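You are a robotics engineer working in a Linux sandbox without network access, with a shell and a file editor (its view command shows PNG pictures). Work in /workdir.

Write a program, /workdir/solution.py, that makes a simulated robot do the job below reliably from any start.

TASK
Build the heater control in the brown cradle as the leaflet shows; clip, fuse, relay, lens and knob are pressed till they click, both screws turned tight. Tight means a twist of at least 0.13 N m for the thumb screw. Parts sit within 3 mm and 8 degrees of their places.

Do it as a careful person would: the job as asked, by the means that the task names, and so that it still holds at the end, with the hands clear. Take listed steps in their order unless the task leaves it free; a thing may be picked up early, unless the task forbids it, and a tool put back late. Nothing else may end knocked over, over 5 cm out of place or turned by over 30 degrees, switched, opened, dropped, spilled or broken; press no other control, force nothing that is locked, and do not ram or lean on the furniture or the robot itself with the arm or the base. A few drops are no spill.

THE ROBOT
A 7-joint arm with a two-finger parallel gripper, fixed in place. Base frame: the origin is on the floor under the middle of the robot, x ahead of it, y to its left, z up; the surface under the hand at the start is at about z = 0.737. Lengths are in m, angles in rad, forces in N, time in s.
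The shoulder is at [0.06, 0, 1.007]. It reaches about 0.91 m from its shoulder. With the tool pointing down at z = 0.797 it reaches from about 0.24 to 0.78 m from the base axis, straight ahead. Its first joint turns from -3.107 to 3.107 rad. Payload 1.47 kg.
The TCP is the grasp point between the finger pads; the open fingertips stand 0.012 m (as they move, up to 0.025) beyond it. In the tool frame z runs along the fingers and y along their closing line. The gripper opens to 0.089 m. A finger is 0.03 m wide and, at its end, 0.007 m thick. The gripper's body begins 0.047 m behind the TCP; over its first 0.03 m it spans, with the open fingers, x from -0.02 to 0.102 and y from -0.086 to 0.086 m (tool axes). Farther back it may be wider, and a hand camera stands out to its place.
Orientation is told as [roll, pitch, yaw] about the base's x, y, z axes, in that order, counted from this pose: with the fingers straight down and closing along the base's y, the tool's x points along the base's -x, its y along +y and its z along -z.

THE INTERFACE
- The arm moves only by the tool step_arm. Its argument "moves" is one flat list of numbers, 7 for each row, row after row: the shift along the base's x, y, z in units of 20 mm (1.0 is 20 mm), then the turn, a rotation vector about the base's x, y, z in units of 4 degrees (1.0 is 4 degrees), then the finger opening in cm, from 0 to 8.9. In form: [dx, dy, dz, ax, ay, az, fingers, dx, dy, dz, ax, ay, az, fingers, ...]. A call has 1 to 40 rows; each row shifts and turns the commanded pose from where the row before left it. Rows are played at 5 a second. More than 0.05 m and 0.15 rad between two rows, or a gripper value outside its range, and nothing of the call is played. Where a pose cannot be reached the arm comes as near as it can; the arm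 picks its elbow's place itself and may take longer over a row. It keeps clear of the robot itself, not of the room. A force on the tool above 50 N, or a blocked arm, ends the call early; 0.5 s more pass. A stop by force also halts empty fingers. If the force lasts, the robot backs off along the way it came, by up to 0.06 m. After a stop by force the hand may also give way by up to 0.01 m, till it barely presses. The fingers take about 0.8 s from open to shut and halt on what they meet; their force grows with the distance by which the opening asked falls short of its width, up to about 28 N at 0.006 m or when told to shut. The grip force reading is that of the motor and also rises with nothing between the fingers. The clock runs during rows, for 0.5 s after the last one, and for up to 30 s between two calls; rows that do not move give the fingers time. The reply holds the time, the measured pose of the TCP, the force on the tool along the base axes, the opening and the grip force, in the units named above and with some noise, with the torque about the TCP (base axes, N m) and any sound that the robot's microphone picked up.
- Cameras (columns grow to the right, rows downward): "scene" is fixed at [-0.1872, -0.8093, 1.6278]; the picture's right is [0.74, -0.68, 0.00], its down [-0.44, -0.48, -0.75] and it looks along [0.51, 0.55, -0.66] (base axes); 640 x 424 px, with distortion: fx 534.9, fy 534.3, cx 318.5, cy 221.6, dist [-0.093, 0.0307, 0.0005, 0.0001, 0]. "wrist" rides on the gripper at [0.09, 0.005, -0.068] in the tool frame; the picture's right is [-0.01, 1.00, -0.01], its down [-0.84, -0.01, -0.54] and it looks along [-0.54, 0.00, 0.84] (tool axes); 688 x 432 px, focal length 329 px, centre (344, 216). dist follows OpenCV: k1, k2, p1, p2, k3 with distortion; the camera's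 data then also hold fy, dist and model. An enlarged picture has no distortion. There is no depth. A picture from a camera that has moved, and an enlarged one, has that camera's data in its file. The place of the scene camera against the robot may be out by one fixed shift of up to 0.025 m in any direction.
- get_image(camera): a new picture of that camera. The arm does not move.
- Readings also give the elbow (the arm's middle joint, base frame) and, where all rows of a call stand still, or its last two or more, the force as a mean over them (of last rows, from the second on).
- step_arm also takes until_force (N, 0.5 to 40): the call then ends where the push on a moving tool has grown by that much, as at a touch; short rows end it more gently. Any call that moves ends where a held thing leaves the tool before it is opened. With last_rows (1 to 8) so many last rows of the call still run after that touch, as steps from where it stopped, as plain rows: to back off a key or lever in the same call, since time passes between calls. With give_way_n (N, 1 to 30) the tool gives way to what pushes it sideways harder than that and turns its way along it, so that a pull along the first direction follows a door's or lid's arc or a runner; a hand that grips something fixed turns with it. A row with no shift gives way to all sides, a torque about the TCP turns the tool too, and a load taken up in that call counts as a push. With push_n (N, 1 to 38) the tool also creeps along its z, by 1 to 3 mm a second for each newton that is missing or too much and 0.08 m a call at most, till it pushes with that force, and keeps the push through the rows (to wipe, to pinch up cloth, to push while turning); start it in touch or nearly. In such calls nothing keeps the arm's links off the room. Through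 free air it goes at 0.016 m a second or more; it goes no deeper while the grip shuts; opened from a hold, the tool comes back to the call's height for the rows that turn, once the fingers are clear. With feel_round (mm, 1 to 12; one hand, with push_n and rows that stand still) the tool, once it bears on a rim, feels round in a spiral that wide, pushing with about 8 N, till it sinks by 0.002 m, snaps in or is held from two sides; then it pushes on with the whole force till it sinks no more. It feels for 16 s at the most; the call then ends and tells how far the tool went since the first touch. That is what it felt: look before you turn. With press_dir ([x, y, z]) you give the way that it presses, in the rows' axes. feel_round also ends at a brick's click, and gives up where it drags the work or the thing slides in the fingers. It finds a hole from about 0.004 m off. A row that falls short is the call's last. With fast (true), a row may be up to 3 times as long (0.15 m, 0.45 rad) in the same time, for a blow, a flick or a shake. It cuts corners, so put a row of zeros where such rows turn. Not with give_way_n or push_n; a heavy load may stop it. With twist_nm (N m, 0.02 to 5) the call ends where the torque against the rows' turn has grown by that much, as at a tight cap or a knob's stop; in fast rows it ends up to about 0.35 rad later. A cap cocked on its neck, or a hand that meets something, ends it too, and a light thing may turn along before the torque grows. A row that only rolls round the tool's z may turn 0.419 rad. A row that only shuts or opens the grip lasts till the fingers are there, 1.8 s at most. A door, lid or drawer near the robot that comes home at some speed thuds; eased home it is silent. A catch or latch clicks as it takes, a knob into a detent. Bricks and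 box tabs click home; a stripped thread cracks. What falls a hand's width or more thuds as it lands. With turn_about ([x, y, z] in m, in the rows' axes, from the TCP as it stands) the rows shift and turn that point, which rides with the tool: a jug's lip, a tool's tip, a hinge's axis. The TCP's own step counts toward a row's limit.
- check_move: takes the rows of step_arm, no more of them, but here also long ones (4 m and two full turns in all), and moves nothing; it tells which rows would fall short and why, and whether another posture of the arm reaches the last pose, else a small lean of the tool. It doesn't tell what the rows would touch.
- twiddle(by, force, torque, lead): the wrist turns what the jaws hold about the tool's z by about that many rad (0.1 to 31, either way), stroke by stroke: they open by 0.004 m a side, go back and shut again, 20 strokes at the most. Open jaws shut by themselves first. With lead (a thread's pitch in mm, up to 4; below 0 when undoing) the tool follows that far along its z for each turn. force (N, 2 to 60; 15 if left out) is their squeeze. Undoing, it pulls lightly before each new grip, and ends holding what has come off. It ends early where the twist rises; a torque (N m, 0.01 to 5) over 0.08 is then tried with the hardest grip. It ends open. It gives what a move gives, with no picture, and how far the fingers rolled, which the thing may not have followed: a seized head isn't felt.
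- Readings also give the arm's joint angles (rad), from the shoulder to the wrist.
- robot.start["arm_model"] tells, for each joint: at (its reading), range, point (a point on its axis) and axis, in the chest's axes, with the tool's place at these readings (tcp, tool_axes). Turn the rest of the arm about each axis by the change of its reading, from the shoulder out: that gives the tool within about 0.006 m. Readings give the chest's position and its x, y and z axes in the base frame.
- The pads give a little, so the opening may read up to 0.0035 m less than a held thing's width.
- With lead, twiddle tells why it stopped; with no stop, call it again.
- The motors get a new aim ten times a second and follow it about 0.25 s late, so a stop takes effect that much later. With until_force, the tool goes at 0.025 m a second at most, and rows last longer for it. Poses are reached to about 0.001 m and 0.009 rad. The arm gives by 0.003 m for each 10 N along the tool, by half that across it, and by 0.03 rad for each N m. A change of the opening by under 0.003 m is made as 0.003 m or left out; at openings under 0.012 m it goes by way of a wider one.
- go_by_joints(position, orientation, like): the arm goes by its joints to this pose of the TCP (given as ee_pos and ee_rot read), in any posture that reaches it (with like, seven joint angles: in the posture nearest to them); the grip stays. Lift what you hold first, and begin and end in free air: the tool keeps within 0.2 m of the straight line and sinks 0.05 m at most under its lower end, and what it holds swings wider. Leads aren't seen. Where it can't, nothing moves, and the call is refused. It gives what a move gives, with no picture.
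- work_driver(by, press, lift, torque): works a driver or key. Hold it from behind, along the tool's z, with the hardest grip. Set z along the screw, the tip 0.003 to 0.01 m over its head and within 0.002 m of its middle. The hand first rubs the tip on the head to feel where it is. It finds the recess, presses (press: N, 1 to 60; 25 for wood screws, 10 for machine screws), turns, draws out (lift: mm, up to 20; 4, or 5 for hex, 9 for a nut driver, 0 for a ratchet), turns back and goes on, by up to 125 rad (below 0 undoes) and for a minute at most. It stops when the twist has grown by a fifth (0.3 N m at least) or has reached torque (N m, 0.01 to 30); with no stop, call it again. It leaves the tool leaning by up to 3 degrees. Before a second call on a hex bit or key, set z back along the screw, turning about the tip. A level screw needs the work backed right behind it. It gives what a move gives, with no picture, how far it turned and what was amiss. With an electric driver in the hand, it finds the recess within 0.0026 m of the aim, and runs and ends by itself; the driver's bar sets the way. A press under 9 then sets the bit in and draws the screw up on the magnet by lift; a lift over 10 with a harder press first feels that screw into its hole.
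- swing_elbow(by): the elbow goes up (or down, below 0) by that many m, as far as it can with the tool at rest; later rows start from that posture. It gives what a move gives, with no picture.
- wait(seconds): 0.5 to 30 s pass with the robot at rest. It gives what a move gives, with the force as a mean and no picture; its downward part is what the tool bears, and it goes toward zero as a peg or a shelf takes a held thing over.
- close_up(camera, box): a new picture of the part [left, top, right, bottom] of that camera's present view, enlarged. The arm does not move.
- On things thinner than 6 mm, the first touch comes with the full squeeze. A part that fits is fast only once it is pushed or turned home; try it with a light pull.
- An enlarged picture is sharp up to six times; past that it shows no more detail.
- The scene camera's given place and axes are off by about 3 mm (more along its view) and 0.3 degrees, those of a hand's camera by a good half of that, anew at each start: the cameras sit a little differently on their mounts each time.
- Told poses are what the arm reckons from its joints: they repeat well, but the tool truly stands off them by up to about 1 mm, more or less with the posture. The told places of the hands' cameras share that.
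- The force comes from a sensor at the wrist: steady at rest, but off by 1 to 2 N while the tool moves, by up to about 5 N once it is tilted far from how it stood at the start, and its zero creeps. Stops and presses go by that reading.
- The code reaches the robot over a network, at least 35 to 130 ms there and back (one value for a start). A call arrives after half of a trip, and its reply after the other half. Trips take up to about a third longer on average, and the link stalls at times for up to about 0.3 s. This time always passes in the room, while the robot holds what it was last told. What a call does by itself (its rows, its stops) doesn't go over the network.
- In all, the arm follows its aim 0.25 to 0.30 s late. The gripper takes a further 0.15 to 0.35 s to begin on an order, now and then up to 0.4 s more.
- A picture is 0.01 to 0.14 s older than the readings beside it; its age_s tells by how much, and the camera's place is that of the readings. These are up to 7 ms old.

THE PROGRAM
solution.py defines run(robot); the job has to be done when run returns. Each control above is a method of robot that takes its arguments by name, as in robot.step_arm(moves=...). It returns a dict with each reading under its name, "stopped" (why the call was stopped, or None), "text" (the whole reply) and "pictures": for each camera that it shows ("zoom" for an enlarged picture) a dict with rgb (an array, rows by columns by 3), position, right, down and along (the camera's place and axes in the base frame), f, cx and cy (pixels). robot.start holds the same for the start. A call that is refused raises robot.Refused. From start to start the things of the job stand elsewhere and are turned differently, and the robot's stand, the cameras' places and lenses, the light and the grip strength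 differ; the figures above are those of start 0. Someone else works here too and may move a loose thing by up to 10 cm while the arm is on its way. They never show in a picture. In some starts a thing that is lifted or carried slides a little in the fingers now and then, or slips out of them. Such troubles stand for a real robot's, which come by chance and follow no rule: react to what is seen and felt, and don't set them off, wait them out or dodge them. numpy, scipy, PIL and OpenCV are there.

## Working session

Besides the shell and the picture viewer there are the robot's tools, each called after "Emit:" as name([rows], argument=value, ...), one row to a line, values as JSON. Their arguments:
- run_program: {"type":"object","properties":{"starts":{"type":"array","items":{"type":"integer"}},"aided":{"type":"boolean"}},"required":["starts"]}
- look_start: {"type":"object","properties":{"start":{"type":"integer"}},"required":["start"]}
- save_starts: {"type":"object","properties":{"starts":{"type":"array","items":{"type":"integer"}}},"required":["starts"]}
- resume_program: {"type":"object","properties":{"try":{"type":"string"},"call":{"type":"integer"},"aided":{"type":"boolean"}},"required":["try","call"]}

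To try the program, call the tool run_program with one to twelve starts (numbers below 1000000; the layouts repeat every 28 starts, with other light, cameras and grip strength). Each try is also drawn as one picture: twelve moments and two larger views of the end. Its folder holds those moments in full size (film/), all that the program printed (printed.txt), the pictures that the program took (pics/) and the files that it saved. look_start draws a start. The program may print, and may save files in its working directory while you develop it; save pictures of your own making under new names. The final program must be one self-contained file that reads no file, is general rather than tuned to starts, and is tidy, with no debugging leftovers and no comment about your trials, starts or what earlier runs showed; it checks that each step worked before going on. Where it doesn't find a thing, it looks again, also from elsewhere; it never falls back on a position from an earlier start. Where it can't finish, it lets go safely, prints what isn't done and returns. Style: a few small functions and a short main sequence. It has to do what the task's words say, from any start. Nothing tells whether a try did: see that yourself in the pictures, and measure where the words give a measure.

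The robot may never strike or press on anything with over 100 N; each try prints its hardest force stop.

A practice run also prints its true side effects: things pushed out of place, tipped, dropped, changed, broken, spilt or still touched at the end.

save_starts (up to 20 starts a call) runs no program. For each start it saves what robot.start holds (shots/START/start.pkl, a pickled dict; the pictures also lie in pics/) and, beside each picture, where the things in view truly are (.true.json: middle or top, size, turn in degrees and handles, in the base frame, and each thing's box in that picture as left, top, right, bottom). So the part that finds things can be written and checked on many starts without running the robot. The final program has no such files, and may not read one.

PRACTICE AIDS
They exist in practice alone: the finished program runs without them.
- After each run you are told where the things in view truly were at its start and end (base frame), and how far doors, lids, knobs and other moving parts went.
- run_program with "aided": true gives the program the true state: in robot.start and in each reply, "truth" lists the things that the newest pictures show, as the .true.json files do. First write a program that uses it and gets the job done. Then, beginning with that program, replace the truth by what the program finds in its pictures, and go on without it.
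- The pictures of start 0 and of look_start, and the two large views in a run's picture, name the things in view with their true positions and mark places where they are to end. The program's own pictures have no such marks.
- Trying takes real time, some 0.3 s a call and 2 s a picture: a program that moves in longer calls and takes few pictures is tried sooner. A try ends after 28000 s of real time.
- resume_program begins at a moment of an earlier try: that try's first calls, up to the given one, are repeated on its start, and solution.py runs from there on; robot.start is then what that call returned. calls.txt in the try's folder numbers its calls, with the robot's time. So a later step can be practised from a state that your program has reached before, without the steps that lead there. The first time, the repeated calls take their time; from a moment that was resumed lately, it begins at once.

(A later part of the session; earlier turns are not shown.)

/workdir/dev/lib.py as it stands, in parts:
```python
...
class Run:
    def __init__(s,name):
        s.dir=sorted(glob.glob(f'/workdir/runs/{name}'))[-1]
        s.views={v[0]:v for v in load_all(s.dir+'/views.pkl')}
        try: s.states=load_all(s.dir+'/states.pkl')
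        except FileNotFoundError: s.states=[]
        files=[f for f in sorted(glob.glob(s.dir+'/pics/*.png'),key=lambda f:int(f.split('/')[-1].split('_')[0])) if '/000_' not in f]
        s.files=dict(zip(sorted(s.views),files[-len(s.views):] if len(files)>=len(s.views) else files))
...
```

Emit:
run_program(starts=[124,125,126,127,128,129,130,131,132,133,134,135], aided=false)

```text
start 124: the program ran to its end; ended at 1634 s after 842 calls; force stops 0; side effects: none; picture: runs/049_start124/film.png
truly, at the start (base frame, m): grey chassis middle [0.31, 0.658, 0.756], turned -20.0 degrees; ceramic terminal block middle [0.173, 0.494, 0.745], turned -118.0 degrees; brass terminal middle [0.69, -0.043, 0.749], turned -133.0 degrees; brass terminal middle [0.512, 0.184, 0.749], turned 53.0 degrees; brass terminal middle [0.516, 0.08, 0.749], turned -179.0 degrees; bimetal cut-out middle [0.24, 0.398, 0.748], turned -23.0 degrees; yellow capacitor middle [0.547, 0.409, 0.748], turned 133.0 degrees; cord grommet middle [0.278, 0.382, 0.748], turned -48.0 degrees; cord grommet middle [0.579, 0.461, 0.748], turned -105.0 degrees; neon lamp middle [0.751, 0.323, 0.751], turned -156.0 degrees; white cam spindle middle [0.282, 0.466, 0.764], turned -6.0 degrees; green reset plunger middle [0.654, 0.102, 0.766], turned -49.0 degrees; cream cover middle [0.858, 0.085, 0.752], turned -172.0 degrees; copper saddle clip middle [0.425, 0.249, 0.745], turned 129.0 degrees; red fuse carrier middle [0.385, 0.48, 0.744], turned -64.0 degrees; blue relay middle [0.399, 0.405, 0.748], turned 175.0 degrees
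truly, at the end (base frame, m): grey chassis middle [0.534, 0.327, 0.762], turned -49.0 degrees; cord grommet middle [0.478, 0.392, 0.757], turned 131.0 degrees; green reset plunger middle [0.479, 0.368, 0.768], turned -44.0 degrees; cream cover middle [0.534, 0.327, 0.77], turned -49.0 degrees; thumb screw middle [0.566, 0.265, 0.784], turned 80.0 degrees; thumb screw middle [0.503, 0.389, 0.784], turned 49.0 degrees; amber lens middle [0.589, 0.286, 0.786], turned 45.0 degrees; dial knob middle [0.563, 0.295, 0.794], turned -49.0 degrees
grommet: the arm stopped on its way (stopped in row 7: the held thing left the tool; the commanded pose is now the measured one)
screw: the arm stopped on its way (stopped in row 1: the held thing left the tool; the commanded pose is now the measured one)

start 125: the program ran to its end; ended at 1455 s after 788 calls; force stops 0; side effects: none; picture: runs/049_start125/film.png
truly, at the start (base frame, m): grey chassis middle [0.395, 0.705, 0.76], turned 87.0 degrees; ceramic terminal block middle [0.446, 0.491, 0.747], turned 144.0 degrees; brass terminal middle [0.275, 0.3, 0.752], turned 94.0 degrees; brass terminal middle [0.605, 0.149, 0.752], turned -175.0 degrees; brass terminal middle [0.518, 0.361, 0.764], turned 118.0 degrees; bimetal cut-out middle [0.136, 0.583, 0.75], turned 24.0 degrees; yellow capacitor middle [0.385, 0.497, 0.751], turned -75.0 degrees; cord grommet middle [0.202, 0.56, 0.75], turned -101.0 degrees; cord grommet middle [0.588, 0.441, 0.75], turned 135.0 degrees; neon lamp middle [0.449, 0.27, 0.754], turned 33.0 degrees; white cam spindle middle [0.264, 0.59, 0.769], turned 169.0 degrees; green reset plunger middle [0.584, 0.123, 0.771], turned -51.0 degrees; cream cover middle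 [0.67, 0.281, 0.755], turned -54.0 degrees; copper saddle clip middle [0.353, 0.35, 0.747], turned -117.0 degrees; red fuse carrier middle [0.314, 0.496, 0.746], turned -173.0 degrees; blue relay middle [0.309, 0.422, 0.75], turned 73.0 degrees
truly, at the end (base frame, m): grey chassis middle [0.472, 0.348, 0.766], turned -51.0 degrees; cord grommet middle [0.41, 0.424, 0.761], turned 129.0 degrees; cream cover middle [0.472, 0.348, 0.775], turned -51.0 degrees; thumb screw middle [0.439, 0.42, 0.792], turned 49.0 degrees; thumb screw middle [0.506, 0.276, 0.792], turned 7.0 degrees; amber lens middle [0.533, 0.299, 0.794], turned 51.0 degrees; dial knob middle [0.503, 0.31, 0.803], turned -51.0 degrees

start 126: the program ran to its end; ended at 1378 s after 744 calls; force stops 0; side effects: none; picture: runs/049_start126/film.png
truly, at the start (base frame, m): grey chassis middle [0.275, 0.779, 0.764], turned -98.0 degrees; ceramic terminal block middle [0.213, 0.501, 0.752], turned -76.0 degrees; brass terminal middle [0.414, 0.322, 0.768], turned -63.0 degrees; brass terminal middle [0.442, 0.095, 0.756], turned 147.0 degrees; brass terminal middle [0.689, 0.226, 0.756], turned 3.0 degrees; bimetal cut-out middle [0.073, 0.653, 0.755], turned -96.0 degrees; yellow capacitor middle [0.294, 0.288, 0.755], turned 53.0 degrees; cord grommet middle [0.269, 0.472, 0.755], turned -130.0 degrees; cord grommet middle [0.351, 0.645, 0.755], turned 55.0 degrees; neon lamp middle [0.496, 0.477, 0.758], turned -24.0 degrees; white cam spindle middle [0.131, 0.509, 0.772], turned -5.0 degrees; green reset plunger middle [0.524, 0.175, 0.775], turned -47.0 degrees; cream cover middle [0.645, 0.114, 0.759], turned -60.0 degrees; copper saddle clip middle [0.058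, 0.604, 0.752], turned -59.0 degrees; red fuse carrier middle [0.293, 0.381, 0.751], turned 101.0 degrees; blue relay middle [0.107, 0.566, 0.755], turned -136.0 degrees
truly, at the end (base frame, m): grey chassis middle [0.398, 0.394, 0.77], turned -47.0 degrees; cord grommet middle [0.461, 0.326, 0.765], turned -47.0 degrees; green reset plunger middle [0.337, 0.436, 0.777], turned -14.0 degrees; cream cover middle [0.399, 0.394, 0.778], turned -47.0 degrees; thumb screw middle [0.362, 0.46, 0.794], turned 131.0 degrees; thumb screw middle [0.434, 0.328, 0.794], turned 53.0 degrees; amber lens middle [0.458, 0.352, 0.796], turned 8.0 degrees; dial knob middle [0.43, 0.36, 0.805], turned -47.0 degrees

start 127: the program ran to its end; ended at 1509 s after 787 calls; force stops 0; side effects: none; picture: runs/049_start127/film.png
truly, at the start (base frame, m): grey chassis middle [0.682, 0.163, 0.753], turned 55.0 degrees; ceramic terminal block middle [0.408, 0.448, 0.741], turned -118.0 degrees; brass terminal middle [0.357, 0.43, 0.745], turned 34.0 degrees; brass terminal middle [0.267, 0.168, 0.745], turned 104.0 degrees; brass terminal middle [0.551, 0.13, 0.745], turned 108.0 degrees; bimetal cut-out middle [0.223, 0.389, 0.743], turned 38.0 degrees; yellow capacitor middle [0.006, 0.55, 0.744], turned 70.0 degrees; cord grommet middle [0.125, 0.572, 0.743], turned -159.0 degrees; cord grommet middle [0.038, 0.509, 0.743], turned -61.0 degrees; neon lamp middle [0.294, 0.504, 0.747], turned 30.0 degrees; white cam spindle middle [-0.043, 0.64, 0.761], turned 5.0 degrees; green reset plunger middle [0.452, 0.156, 0.763], turned -49.0 degrees; cream cover middle [0.192, 0.665, 0.748], turned -57.0 degrees; copper saddle clip middle [0.298, 0.255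, 0.74], turned -38.0 degrees; red fuse carrier middle [0.184, 0.507, 0.739], turned 59.0 degrees; blue relay middle [0.1, 0.643, 0.743], turned -140.0 degrees
truly, at the end (base frame, m): grey chassis middle [0.333, 0.38, 0.759], turned -49.0 degrees; cord grommet middle [0.393, 0.311, 0.753], turned -49.0 degrees; green reset plunger middle [0.273, 0.423, 0.765], turned -35.0 degrees; cream cover middle [0.333, 0.379, 0.767], turned -49.0 degrees; thumb screw middle [0.366, 0.314, 0.782], turned 134.0 degrees; thumb screw middle [0.299, 0.446, 0.782], turned -169.0 degrees; amber lens middle [0.391, 0.336, 0.785], turned -68.0 degrees; dial knob middle [0.363, 0.345, 0.793], turned -49.0 degrees; heater control leaflet middle [0.582, 0.552, 0.869], turned -49.0 degrees

start 128: the program ran to its end; ended at 1648 s after 910 calls; force stops 0; side effects: none; picture: runs/049_start128/film.png
truly, at the start (base frame, m): grey chassis middle [0.314, 0.749, 0.757], turned 120.0 degrees; ceramic terminal block middle [0.148, 0.571, 0.745], turned -26.0 degrees; brass terminal middle [0.521, 0.341, 0.755], turned 21.0 degrees; brass terminal middle [0.68, 0.398, 0.749], turned -10.0 degrees; brass terminal middle [0.685, 0.244, 0.749], turned -6.0 degrees; bimetal cut-out middle [0.328, 0.461, 0.748], turned -142.0 degrees; yellow capacitor middle [0.268, 0.413, 0.748], turned 141.0 degrees; cord grommet middle [0.537, 0.479, 0.748], turned 4.0 degrees; cord grommet middle [0.586, 0.304, 0.748], turned -43.0 degrees; neon lamp middle [0.426, 0.228, 0.751], turned -62.0 degrees; white cam spindle middle [0.404, 0.608, 0.765], turned -158.0 degrees; green reset plunger middle [0.579, 0.18, 0.768], turned -50.0 degrees; cream cover middle [0.822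, 0.27, 0.752], turned -10.0 degrees; copper saddle clip middle [0.314, 0.581, 0.745], turned 67.0 degrees; red fuse carrier middle [0.348, 0.382, 0.744], turned 122.0 degrees; blue relay middle [0.223, 0.616, 0.748], turned 137.0 degrees
truly, at the end (base frame, m): grey chassis middle [0.463, 0.405, 0.763], turned -50.0 degrees; cream cover middle [0.463, 0.405, 0.771], turned -50.0 degrees; thumb screw middle [0.495, 0.338, 0.787], turned -15.0 degrees; thumb screw middle [0.431, 0.471, 0.787], turned 81.0 degrees; amber lens middle [0.52, 0.36, 0.789], turned 54.0 degrees; dial knob middle [0.493, 0.369, 0.797], turned -50.0 degrees
relay: the arm stopped on its way (stopped in row 7: the held thing left the tool; the commanded pose is now the measured one)
spindle: the arm stopped: stopped in row 5: the held thing left the tool; the commanded pose is now the measured one
screw: the screw does not go in

start 129: the program ran to its end; ended at 1502 s after 834 calls; force stops 0; side effects: none; picture: runs/049_start129/film.png
truly, at the start (base frame, m): grey chassis middle [0.661, 0.298, 0.759], turned -123.0 degrees; ceramic terminal block middle [0.487, 0.187, 0.748], turned -30.0 degrees; brass terminal middle [0.387, -0.172, 0.752], turned -52.0 degrees; brass terminal middle [0.392, -0.439, 0.752], turned 58.0 degrees; brass terminal middle [0.41, -0.113, 0.752], turned -142.0 degrees; bimetal cut-out middle [0.365, 0.348, 0.75], turned 25.0 degrees; yellow capacitor middle [0.552, 0.135, 0.751], turned 79.0 degrees; cord grommet middle [0.294, 0.165, 0.75], turned 36.0 degrees; cord grommet middle [0.35, 0.399, 0.75], turned -72.0 degrees; neon lamp middle [0.404, -0.479, 0.753], turned -127.0 degrees; white cam spindle middle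 [0.407, 0.192, 0.766], turned 118.0 degrees; green reset plunger middle [0.437, -0.293, 0.769], turned -87.0 degrees; cream cover middle [0.576, -0.257, 0.754], turned -43.0 degrees; copper saddle clip middle [0.376, -0.068, 0.747], turned -103.0 degrees; red fuse carrier middle [0.42, 0.239, 0.746], turned 99.0 degrees; blue relay middle [0.345, 0.141, 0.75], turned -155.0 degrees
truly, at the end (base frame, m): grey chassis middle [0.482, -0.041, 0.765], turned -87.0 degrees; cord grommet middle [0.487, -0.127, 0.76], turned -87.0 degrees; white cam spindle middle [0.485, -0.085, 0.776], turned 73.0 degrees; green reset plunger middle [0.464, 0.025, 0.771], turned -20.0 degrees; cream cover middle [0.482, -0.041, 0.772], turned -87.0 degrees; thumb screw middle [0.257, -0.617, 0.754], turned -102.0 degrees; thumb screw middle [0.496, 0.027, 0.787], turned -65.0 degrees; amber lens middle [0.316, -0.065, 0.749], turned -127.0 degrees; dial knob middle [0.559, 0.045, 0.75], turned 146.0 degrees
chassis: the arm stopped: stopped in row 4: the held thing left the tool; the commanded pose is now the measured one
chassis: the arm stopped on its way (stopped in row 1: the held thing left the tool; the commanded pose is now the measured one)
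screw: the arm stopped on its way (stopped in row 16: the held thing left the tool; the commanded pose is now the measured one)
Stopped, as no screw is to be seen. Not fitted: screw, lens, knob.

start 130: the program ran to its end; ended at 1474 s after 738 calls; force stops 0; side effects: none; picture: runs/049_start130/film.png
truly, at the start (base frame, m): grey chassis middle [0.542, -0.41, 0.748], turned -82.0 degrees; ceramic terminal block middle [0.643, 0.27, 0.736], turned 24.0 degrees; brass terminal middle [0.609, -0.139, 0.74], turned -154.0 degrees; brass terminal middle [0.383, -0.142, 0.74], turned -137.0 degrees; brass terminal middle [0.621, -0.169, 0.74], turned 86.0 degrees; bimetal cut-out middle [0.305, -0.002, 0.739], turned -167.0 degrees; yellow capacitor middle [0.346, -0.003, 0.739], turned -89.0 degrees; cord grommet middle [0.357, 0.32, 0.739], turned -143.0 degrees; cord grommet middle [0.32, 0.141, 0.739], turned 176.0 degrees; neon lamp middle [0.497, 0.057, 0.754], turned -175.0 degrees; white cam spindle middle [0.634, 0.332, 0.756], turned 89.0 degrees; green reset plunger middle [0.38, -0.291, 0.758], turned -96.0 degrees; cream cover middle [0.527, 0.202, 0.743], turned -113.0 degrees; copper saddle clip middle [0.446, 0.241, 0.736], turned -23.0 degrees; red fuse carrier middle [0.441, 0.302, 0.735], turned 81.0 degrees; blue relay middle [0.552, 0.043, 0.739], turned 141.0 degrees
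truly, at the end (base frame, m): grey chassis middle [0.46, -0.05, 0.754], turned -96.0 degrees; cord grommet middle [0.469, 0.038, 0.749], turned 84.0 degrees; green reset plunger middle [0.452, 0.021, 0.76], turned -26.0 degrees; cream cover middle [0.461, -0.05, 0.762], turned -96.0 degrees; thumb screw middle [0.436, -0.117, 0.777], turned -129.0 degrees; thumb screw middle [0.485, 0.018, 0.777], turned 64.0 degrees; amber lens middle [0.468, -0.12, 0.779], turned -87.0 degrees; dial knob middle [0.456, -0.094, 0.787], turned -96.0 degrees; heater control leaflet middle [0.795, -0.036, 0.859], turned -105.0 degrees

start 131: the program ran to its end; ended at 1654 s after 872 calls; force stops 0; side effects: none; picture: runs/049_start131/film.png
truly, at the start (base frame, m): grey chassis middle [0.564, 0.072, 0.765], turned -75.0 degrees; ceramic terminal block middle [0.33, 0.167, 0.753], turned -51.0 degrees; brass terminal middle [0.308, -0.387, 0.757], turned 67.0 degrees; brass terminal middle [0.362, -0.27, 0.757], turned -120.0 degrees; brass terminal middle [0.357, -0.166, 0.757], turned -30.0 degrees; bimetal cut-out middle [0.358, 0.115, 0.755], turned -125.0 degrees; yellow capacitor middle [0.439, 0.178, 0.756], turned 36.0 degrees; cord grommet middle [0.361, -0.071, 0.755], turned 103.0 degrees; cord grommet middle [0.326, 0.074, 0.755], turned 73.0 degrees; neon lamp middle [0.475, -0.196, 0.765], turned 74.0 degrees; white cam spindle middle [0.663, 0.226, 0.773], turned 180.0 degrees; green reset plunger middle [0.384, -0.382, 0.776], turned -94.0 degrees; cream cover middle [0.483, -0.416, 0.76], turned -72.0 degrees; copper saddle clip middle [0.268, -0.306, 0.752], turned 49.0 degrees; red fuse carrier middle [0.357, 0.342, 0.751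], turned -70.0 degrees; blue relay middle [0.411, 0.278, 0.755], turned -15.0 degrees
truly, at the end (base frame, m): grey chassis middle [0.458, -0.14, 0.771], turned -94.0 degrees; green reset plunger middle [0.447, -0.065, 0.778], turned -84.0 degrees; cream cover middle [0.458, -0.139, 0.779], turned -94.0 degrees; thumb screw middle [0.482, -0.068, 0.795], turned -19.0 degrees; thumb screw middle [0.434, -0.212, 0.795], turned 132.0 degrees; amber lens middle [0.468, -0.213, 0.797], turned -165.0 degrees; dial knob middle [0.455, -0.186, 0.806], turned -94.0 degrees; heater control leaflet middle [0.768, -0.23, 0.885], turned -96.0 degrees
capacitor: the capacitor does not sit in its place
screw: the screw does not go in

start 132: the program ran to its end; ended at 1464 s after 772 calls; force stops 0; side effects: none; picture: runs/049_start132/film.png
truly, at the start (base frame, m): grey chassis middle [0.203, 0.661, 0.75], turned -37.0 degrees; ceramic terminal block middle [0.043, 0.553, 0.739], turned 49.0 degrees; brass terminal middle [0.516, 0.369, 0.742], turned -60.0 degrees; brass terminal middle [0.425, 0.082, 0.742], turned 2.0 degrees; brass terminal middle [0.536, 0.253, 0.742], turned 76.0 degrees; bimetal cut-out middle [0.405, 0.504, 0.741], turned -138.0 degrees; yellow capacitor middle [0.12, 0.532, 0.741], turned 117.0 degrees; cord grommet middle [-0.027, 0.603, 0.741], turned -4.0 degrees; cord grommet middle [0.193, 0.31, 0.741], turned -41.0 degrees; neon lamp middle [0.544, -0.016, 0.744], turned 39.0 degrees; white cam spindle middle [0.079, 0.586, 0.758], turned 89.0 degrees; green reset plunger middle [0.501, 0.159, 0.76], turned -46.0 degrees; cream cover middle [0.693, 0.264, 0.745], turned -98.0 degrees; copper saddle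 clip middle [0.378, 0.554, 0.738], turned 113.0 degrees; red fuse carrier middle [0.324, 0.294, 0.737], turned -145.0 degrees; blue relay middle [0.325, 0.657, 0.741], turned 46.0 degrees
truly, at the end (base frame, m): grey chassis middle [0.37, 0.377, 0.756], turned -46.0 degrees; cord grommet middle [0.431, 0.313, 0.751], turned -46.0 degrees; green reset plunger middle [0.31, 0.416, 0.762], turned -7.0 degrees; cream cover middle [0.37, 0.377, 0.764], turned -46.0 degrees; thumb screw middle [0.334, 0.439, 0.778], turned -143.0 degrees; thumb screw middle [0.405, 0.315, 0.778], turned -21.0 degrees; amber lens middle [0.428, 0.337, 0.781], turned 15.0 degrees; dial knob middle [0.4, 0.345, 0.789], turned -45.0 degrees
clip: the clip is not where it was
grommet: the arm stopped on its way (stopped in row 15: the arm was blocked (arm near the robot's body); the commanded pose is now the measured one)

start 133: the program ran to its end; ended at 1064 s after 625 calls; force stops 0; side effects: none; picture: runs/049_start133/film.png
truly, at the start (base frame, m): grey chassis middle [0.547, 0.236, 0.758], turned -37.0 degrees; ceramic terminal block middle [0.245, 0.617, 0.746], turned 27.0 degrees; brass terminal middle [0.647, 0.322, 0.75], turned 25.0 degrees; brass terminal middle [0.571, 0.384, 0.75], turned 26.0 degrees; brass terminal middle [0.267, 0.459, 0.756], turned 124.0 degrees; bimetal cut-out middle [0.084, 0.556, 0.748], turned 31.0 degrees; yellow capacitor middle [0.195, 0.285, 0.749], turned 160.0 degrees; cord grommet middle [0.14, 0.349, 0.748], turned -155.0 degrees; cord grommet middle [0.071, 0.443, 0.748], turned 26.0 degrees; neon lamp middle [0.255, 0.516, 0.764], turned -177.0 degrees; white cam spindle middle [0.027, 0.779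, 0.766], turned 66.0 degrees; green reset plunger middle [0.44, 0.235, 0.769], turned -40.0 degrees; cream cover middle [0.231, 0.794, 0.753], turned 44.0 degrees; copper saddle clip middle [-0.065, 0.699, 0.745], turned -48.0 degrees; red fuse carrier middle [0.225, 0.355, 0.744], turned 77.0 degrees; blue relay middle [0.164, 0.573, 0.748], turned 46.0 degrees
truly, at the end (base frame, m): grey chassis middle [0.414, 0.428, 0.764], turned -55.0 degrees; ceramic terminal block middle [0.381, 0.473, 0.757], turned -55.0 degrees; brass terminal middle [0.371, 0.467, 0.77], turned 125.0 degrees; brass terminal middle [0.383, 0.475, 0.767], turned -55.0 degrees; brass terminal middle [0.394, 0.483, 0.763], turned 125.0 degrees; bimetal cut-out middle [0.409, 0.433, 0.759], turned -56.0 degrees; yellow capacitor middle [0.436, 0.423, 0.756], turned 125.0 degrees; cord grommet middle [0.359, 0.506, 0.759], turned 125.0 degrees; cord grommet middle [0.466, 0.349, 0.76], turned -52.0 degrees; neon lamp middle [0.363, 0.52, 0.752], turned 170.0 degrees; white cam spindle middle [0.027, 0.779, 0.766], turned 66.0 degrees; green reset plunger middle [0.44, 0.235, 0.769], turned -40.0 degrees; cream cover middle [0.231, 0.794, 0.753], turned 44.0 degrees; copper saddle clip middle [0.41, 0.433, 0.763], turned 123.0 degrees; red fuse carrier middle [0.396, 0.452, 0.761], turned -55.0 degrees; blue relay middle [0.416, 0.408, 0.765], turned -56.0 degrees
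grommet: the grommet has slipped
Stopped, as no grommet is to be seen. Not fitted: grommet, plunger, spindle, lamp, cover, screw, screw, lens, knob.

start 134: the program ran to its end; ended at 1626 s after 809 calls; force stops 0; side effects: none; picture: runs/049_start134/film.png
truly, at the start (base frame, m): grey chassis middle [0.101, 0.615, 0.761], turned 123.0 degrees; ceramic terminal block middle [0.332, 0.577, 0.749], turned 44.0 degrees; brass terminal middle [0.501, -0.013, 0.753], turned 49.0 degrees; brass terminal middle [0.545, 0.174, 0.753], turned 165.0 degrees; brass terminal middle [0.252, 0.256, 0.753], turned -81.0 degrees; bimetal cut-out middle [0.281, 0.402, 0.752], turned 134.0 degrees; yellow capacitor middle [0.458, 0.378, 0.752], turned 161.0 degrees; cord grommet middle [0.127, 0.719, 0.752], turned -16.0 degrees; cord grommet middle [0.483, 0.464, 0.752], turned -140.0 degrees; neon lamp middle [0.199, 0.268, 0.755], turned -96.0 degrees; white cam spindle middle [0.229, 0.741, 0.768], turned -63.0 degrees; green reset plunger middle [0.492, 0.141, 0.771], turned -51.0 degrees; cream cover middle [0.646, 0.124, 0.756], turned 58.0 degrees; copper saddle clip middle [0.011, 0.607, 0.749], turned 108.0 degrees; red fuse carrier middle [0.22, 0.438, 0.748], turned -128.0 degrees; blue relay middle [0.257, 0.565, 0.752], turned -66.0 degrees
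truly, at the end (base frame, m): grey chassis middle [0.381, 0.371, 0.766], turned -51.0 degrees; cord grommet middle [0.435, 0.305, 0.761], turned -51.0 degrees; cream cover middle [0.381, 0.371, 0.774], turned -51.0 degrees; thumb screw middle [0.352, 0.434, 0.788], turned 157.0 degrees; thumb screw middle [0.41, 0.308, 0.788], turned -23.0 degrees; amber lens middle [0.434, 0.328, 0.79], turned 175.0 degrees; dial knob middle [0.408, 0.337, 0.798], turned -51.0 degrees; heater control leaflet middle [0.624, 0.528, 0.872], turned -54.0 degrees
clip: the clip has moved
clip: the clip is not where it was

start 135: the program ran to its end; ended at 1539 s after 799 calls; force stops 0; side effects: none; picture: runs/049_start135/film.png
truly, at the start (base frame, m): grey chassis middle [0.256, 0.515, 0.76], turned 138.0 degrees; ceramic terminal block middle [0.335, 0.099, 0.748], turned 65.0 degrees; brass terminal middle [0.288, 0.184, 0.752], turned -170.0 degrees; brass terminal middle [0.555, 0.082, 0.752], turned 118.0 degrees; brass terminal middle [0.609, 0.229, 0.752], turned -48.0 degrees; bimetal cut-out middle [0.519, 0.381, 0.751], turned -160.0 degrees; yellow capacitor middle [0.076, 0.422, 0.751], turned 14.0 degrees; cord grommet middle [0.117, 0.381, 0.751], turned -123.0 degrees; cord grommet middle [0.183, 0.48, 0.751], turned 138.0 degrees; neon lamp middle [0.587, 0.219, 0.754], turned -170.0 degrees; white cam spindle middle [0.279, 0.38, 0.769], turned -21.0 degrees; green reset plunger middle [0.546, 0.035, 0.772], turned -48.0 degrees; cream cover middle [0.721, 0.082, 0.756], turned -174.0 degrees; copper saddle clip middle [0.215, 0.308, 0.748], turned 63.0 degrees; red fuse carrier middle [0.186, 0.398, 0.747], turned 118.0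 degrees; blue relay middle [0.4, 0.51, 0.751], turned 29.0 degrees
truly, at the end (base frame, m): grey chassis middle [0.424, 0.255, 0.767], turned -48.0 degrees; cord grommet middle [0.488, 0.184, 0.761], turned -49.0 degrees; green reset plunger middle [0.362, 0.3, 0.774], turned 4.0 degrees; cream cover middle [0.424, 0.255, 0.775], turned -48.0 degrees; thumb screw middle [0.46, 0.187, 0.791], turned -22.0 degrees; thumb screw middle [0.389, 0.323, 0.791], turned 170.0 degrees; amber lens middle [0.485, 0.211, 0.794], turned 79.0 degrees; dial knob middle [0.456, 0.219, 0.802], turned -48.0 degrees; heater control leaflet middle [0.629, 0.496, 0.874], turned -42.0 degrees
chassis: the arm stopped on its way (stopped in row 8: the held thing left the tool; the commanded pose is now the measured one)
```

View /workdir/runs/049_start133/film.png

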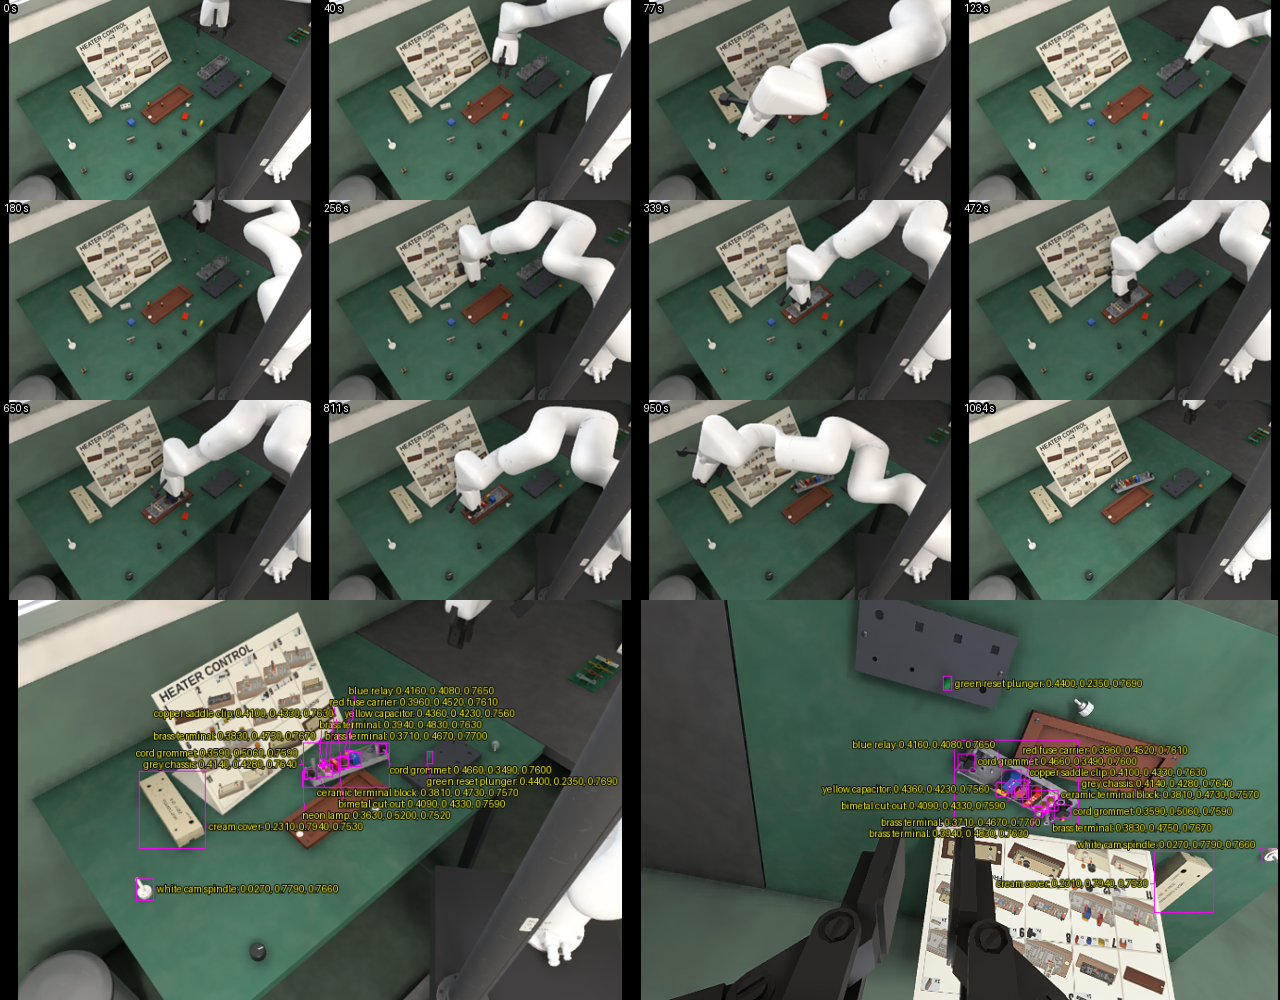

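View /workdir/runs/049_start129/film.png

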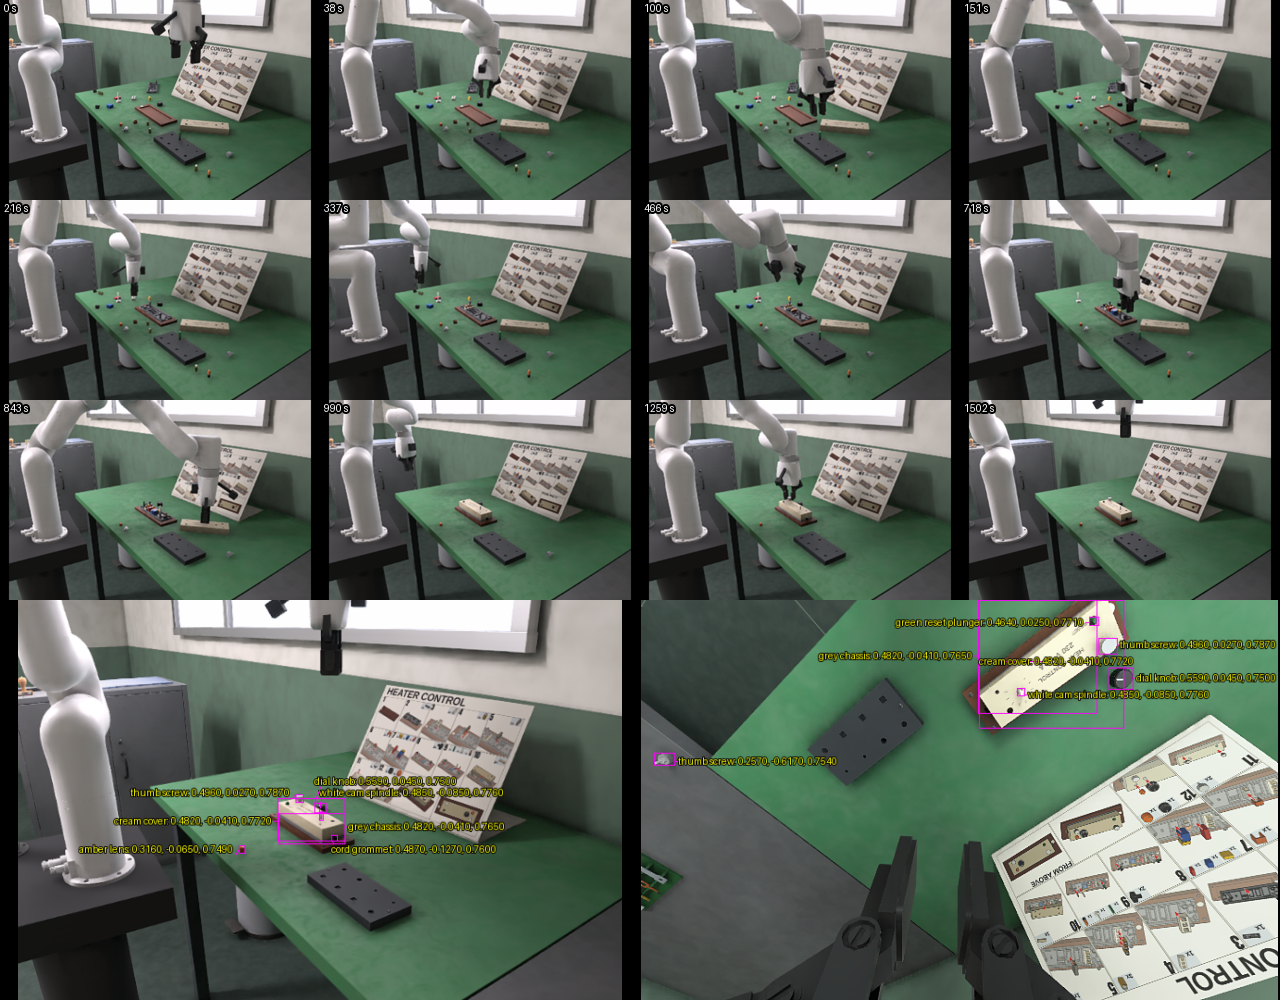

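```bash
cd /workdir/runs/049_start133; ls; ls pics | wc -l; head -c 600 calls.txt; cat ../../dev/mv.py; cat ../../dev/hook.py; cat ../../dev/x.py
```

```text
calls.txt
film
film.png
pics
printed.txt
solution.py
438
1 0.1 s get_image
2 1.7 s step_arm
3 3.1 s step_arm
4 6.0 s step_arm
5 6.1 s get_image
6 8.0 s step_arm
7 8.1 s get_image
8 9.9 s step_arm
9 10.0 s get_image
10 11.9 s step_arm
11 12.0 s get_image
12 20.7 s step_arm
13 20.8 s close_up
14 22.4 s step_arm
15 22.5 s close_up
16 27.0 s step_arm
17 27.1 s close_up
18 28.7 s step_arm
19 29.8 s swing_elbow
20 29.9 s close_up
21 34.3 s step_arm
22 35.7 s swing_elbow
23 35.8 s close_up
24 37.5 s step_arm
25 37.6 s close_up
26 39.8 s step_arm
27 39.9 s close_up
28 41.5 s step_arm
29 41.6 s close_up
30 46.1 s step_arm
31 46.2 s close_up
32 47.9 s step_ar"""mv.py run:call[:names] ... half-size montage"""
from lib import *
ims=[]
for a in sys.argv[1:]:
    run,n,*names=a.split(':'); r=Run(run); n=min(r.views,key=lambda k:abs(k-int(n)))
    im=draw(r.view(n),[(t.shape,t.pose) for t in (r.bench(n+3).things if names else []) if t.name in names]); cv2.putText(im,f'{run} {n}',(5,25),0,.9,(0,255,255),2); ims.append(cv2.resize(im,(458,288),interpolation=cv2.INTER_AREA))
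while len(ims)%3: ims.append(0*ims[0])
cv2.imwrite('/workdir/pics/m.png',np.vstack([np.hstack(ims[i:i+3]) for i in range(0,len(ims),3)]))


# ---- development hook
import pickle, time, os, sys, traceback
np.set_printoptions(precision=2, suppress=True, linewidth=220)
DEV = dict(calls=0, t=0.0, views={}, cpu=time.process_time(), real=time.time())
def log(*a):
    with open('log.txt', 'a') as f:
        print(f"[{DEV['calls']} t{DEV['t']:.0f} c{time.process_time()-DEV['cpu']:.0f} r{time.time()-DEV['real']:.0f}]",
              *[round(float(x), 2) if isinstance(x, (float, np.floating)) else x for x in a], file=f)
_call = Arm.call
def _devcall(self, name, **k):
    r = _call(self, name, **k)
    DEV['calls'] += 1; DEV['t'] = r.get('time', DEV['t'])
    if 'heard' in r['text']: log('   HEARD', r['text'].split('heard')[1].split('\n')[0])
    if 'truth' in r: DEV['truth'] = r['truth']
    with open('text.txt', 'a') as f:
        print(f"=== {DEV['calls']} {name}", {a: b for a, b in k.items() if a != 'moves'}, len(k.get('moves', ())) // 7, '\n', r['text'], file=f)
    return r
Arm.call = _devcall
_view = Arm.view
def _devview(self, *a, **k):
    v = _view(self, *a, **k); v.number = DEV['calls']
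    with open('views.pkl', 'ab') as f: pickle.dump((DEV['calls'], v.focal, v.centre, v.pose, self.pose, self.width), f)
    return v
Arm.view = _devview
def save(bench, tag=''):
    a = bench.arm
    st = dict(call=DEV['calls'], tag=tag, frame=bench.frame, scale=bench.scale, aim=a.aim, opening=a.opening, correction=a.correction,
              shoulder=a.shoulder, lens=(a.lens.focal, a.lens.centre, a.lens.size, a.lens.pose), width=a.width, pose=a.pose, joints=a.joints,
              things=[dict({k: v for k, v in t.__dict__.items() if k != 'shape'}, size=t.shape.high[0], held=t is bench.held) for t in bench.things], in_hand=bench.in_hand, goal=DEV.get('goal'), last_seen=bench.last_seen,
              grip=bench.grip and dict(bench.grip.__dict__, start=bench.grip.start.__dict__, goal=bench.grip.goal.__dict__))
    with open('states.pkl', 'ab') as f: pickle.dump(st, f)
    log('SAVE', tag)
def load_all(path):
    out = []
    with open(path, 'rb') as f:
        while f.peek(1): out.append(pickle.load(f))
    return out
def restore(st, robot=None):
    a = Arm.__new__(Arm); a.robot, a.clicked, a.reserve = robot, False, 0.
    a.aim, a.opening, a.correction, a.shoulder, a.width, a.pose, a.joints = (st[k] for k in ('aim', 'opening', 'correction', 'shoulder', 'width', 'pose', 'joints'))
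    f, c, size, p = st['lens']
    a.lens = View(dict(rgb=np.zeros((size[1], size[0], 3), np.uint8), f=f, cx=c[0] + .5, cy=c[1] + .5), p)
    if robot: a.note(robot.start)
    b = Bench(a, st['frame'], st['scale']); b.in_hand = st['in_hand']
    DEV['goal'] = st.get('goal'); b.last_seen = st.get('last_seen', {})
    if st.get('grip'): g = st['grip']; b.grip = Grip(**dict(g, start=Station(**g['start']), goal=Station(**g['goal'])))
    for d in st['things'][1:]:
        d = dict(d); size, held = d.pop('size'), d.pop('held')
        t = Thing(shape=Shape(LEAFLET, size / 200) if d['name'] == 'leaflet' else b.shapes[d['name']], **{k: v for k, v in d.items() if k in Thing.__dataclass_fields__})
        b.things.append(t)
        if held: b.held = t
    return b
def show(tag, thing, g):
    if g is None: return log(tag, thing.name, 'NONE')
    d = lambda s: f"f/l {np.array(facing_and_lean(s.pose @ inverse(g.in_hand))).round()} lift {s.lift:.1f} gap {s.opening - g.width:.0f} tw {s.twist:.0f}"
    log(tag, thing.name, f'merit {g.merit:.2f} w {g.width:.1f} mid', apply(g.in_hand, thing.shape.middle).round(1), '|', d(g.start), '|', d(g.goal))
RESUME = None
def begin(robot):
    if robot.start['time'] > 1:
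        run_dir, call = RESUME
        bench = restore([s for s in load_all(f'/workdir/runs/{run_dir}/states.pkl') if s['call'] == call][-1], robot)
        DEV['calls'] = call; save(bench, 'resumed')
        return bench
    bench = meet_bench(Arm(robot)); save(bench, 'met')
    survey(bench, lambda: len(bench.things) == len(STEPS) + 3)
    feel_level(bench)
    log('FOUND', len(bench.things) - 3, 'of', len(STEPS), [t.name for t in bench.loose() if not upright(t)])
    return bench
LAST = 99; PATIENCE = 1
def patience(trouble):
    log('TROUBLE', trouble); DEV['troubles'] = DEV.get('troubles', 0) + 1
    if DEV['troubles'] >= PATIENCE or 'to be seen' in str(trouble): raise trouble
def run(robot):
    try:
        bench = begin(robot)
        for seat in STEPS[sum(t.fixed for t in bench.things) - 3:LAST]:
            save(bench, f'before {seat.name}')
            fit_part(bench, seat)
        save(bench, 'end'); print('ALL DONE'); withdraw(bench.arm, bench)
    except Exception:
        log(traceback.format_exc()); print(traceback.format_exc().splitlines()[-1])
PATIENCE=10
```

```bash
cd /workdir/runs/049_start133; awk '$2>790 && $2<905' calls.txt | tr '\n' ';'; ls pics | sed -n '330,380p' | tr '\n' ' '; ls film; cat pics/$(ls pics | sed -n '331p') | head -c 900
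```

```text
471 795.0 s step_arm;472 795.1 s close_up;473 796.2 s step_arm;474 797.6 s step_arm;475 799.0 s step_arm;476 799.1 s close_up;477 800.6 s step_arm;478 803.8 s step_arm;479 804.9 s swing_elbow;480 805.0 s close_up;481 805.1 s close_up;482 806.5 s step_arm;483 809.2 s step_arm;484 810.6 s step_arm;485 812.5 s step_arm;486 814.1 s step_arm;487 815.7 s step_arm;488 817.0 s step_arm;489 818.5 s step_arm;490 819.3 s step_arm;491 820.1 s step_arm;492 821.0 s step_arm;493 821.8 s step_arm;494 822.6 s step_arm;495 823.5 s step_arm;496 824.3 s step_arm;497 825.1 s step_arm;498 826.0 s step_arm;499 828.2 s step_arm;500 828.3 s close_up;501 831.6 s step_arm;502 831.7 s close_up;503 835.0 s step_arm;504 835.1 s close_up;505 839.8 s step_arm;506 839.9 s close_up;507 841.2 s step_arm;508 842.8 s step_arm;509 844.3 s step_arm;510 844.4 s close_up;511 845.9 s step_arm;512 849.3 s step_arm;513 850.5 s swing_elbow;514 850.6 s close_up;515 850.8 s close_up;516 852.1 s step_arm;517 854.0 s step_arm;518 856.5 s step_arm;519 856.6 s close_up;520 860.1 s step_arm;521 863.6 s step_arm;522 865.2 s step_arm;523 868.4 s step_arm;524 870.7 s step_arm;525 876.4 s step_arm;526 877.9 s step_arm;527 880.1 s step_arm;528 883.8 s step_arm;529 883.9 s close_up;530 887.2 s step_arm;531 890.4 s step_arm;532 892.1 s step_arm;533 895.3 s step_arm;534 898.4 s step_arm;535 898.5 s close_up;536 901.8 s step_arm;529_zoom.png 530_zoom.json 530_zoom.png 550_zoom.json 550_zoom.png 552_zoom.json 552_zoom.png 554_zoom.json 554_zoom.png 556_zoom.json 556_zoom.png 560_zoom.json 560_zoom.png 564_zoom.json 564_zoom.png 565_zoom.json 565_zoom.png 570_zoom.json 570_zoom.png 580_zoom.json 580_zoom.png 586_zoom.json 586_zoom.png 593_zoom.json 593_zoom.png 599_zoom.json 599_zoom.png 605_wrist.json 605_wrist.png 606_zoom.json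 606_zoom.png 609_wrist.json 609_wrist.png 611_wrist.json 611_wrist.png 614_wrist.json 614_wrist.png 615_zoom.json 615_zoom.png 618_wrist.json 618_wrist.png 619_zoom.json 619_zoom.png 621_wrist.json 621_wrist.png 624_wrist.json 624_wrist.png 626_wrist.json 626_wrist.png 628_wrist.json 628_wrist.png 00_0s.png
01_40s.png
02_77s.png
03_123s.png
04_180s.png
05_256s.png
06_339s.png
07_472s.png
08_650s.png
09_811s.png
10_950s.png
11_1064s.png
{"position": [0.1453, 0.562, 0.8703], "right": [0.5704, 0.8211, -0.0153], "down": [0.6826, -0.4637, 0.5649], "along": [0.4567, -0.3326, -0.825], "f": 661.2, "cx": 397.6, "cy": 170.0, "age_s": 0.025}
```

```bash
cd /workdir/dev; cat > fm.py <<'EOF'
"""fm.py run call call ... : montage of a final-build run's pictures, by call number"""
import sys, glob, cv2, numpy as np
run = '/workdir/runs/' + sys.argv[1]
calls = [int(l.split()[0]) for l in open(run + '/calls.txt') if l.split()[-1] in ('get_image', 'close_up')]
files = sorted(glob.glob(run + '/pics/*.png'), key=lambda f: int(f.split('/')[-1].split('_')[0]))
files = [f for f in files if not f.split('/')[-1].startswith('000_')]
print(len(calls), len(files))
ims = []
for a in sys.argv[2:]:
    i = min(range(len(calls)), key=lambda k: abs(calls[k] - int(a)))
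    im = cv2.imread(files[i]); cv2.putText(im, str(calls[i]), (5, 25), 0, .9, (0, 255, 255), 2)
    ims.append(cv2.resize(im, (458, 288), interpolation=cv2.INTER_AREA))
while len(ims) % 3: ims.append(0 * ims[0])
cv2.imwrite('/workdir/pics/m.png', np.vstack([np.hstack(ims[i:i + 3]) for i in range(0, len(ims), 3)]))
EOF
python3 fm.py 049_start133 500 502 504 506 510 514 515 519 529
```

```text
217 217
```

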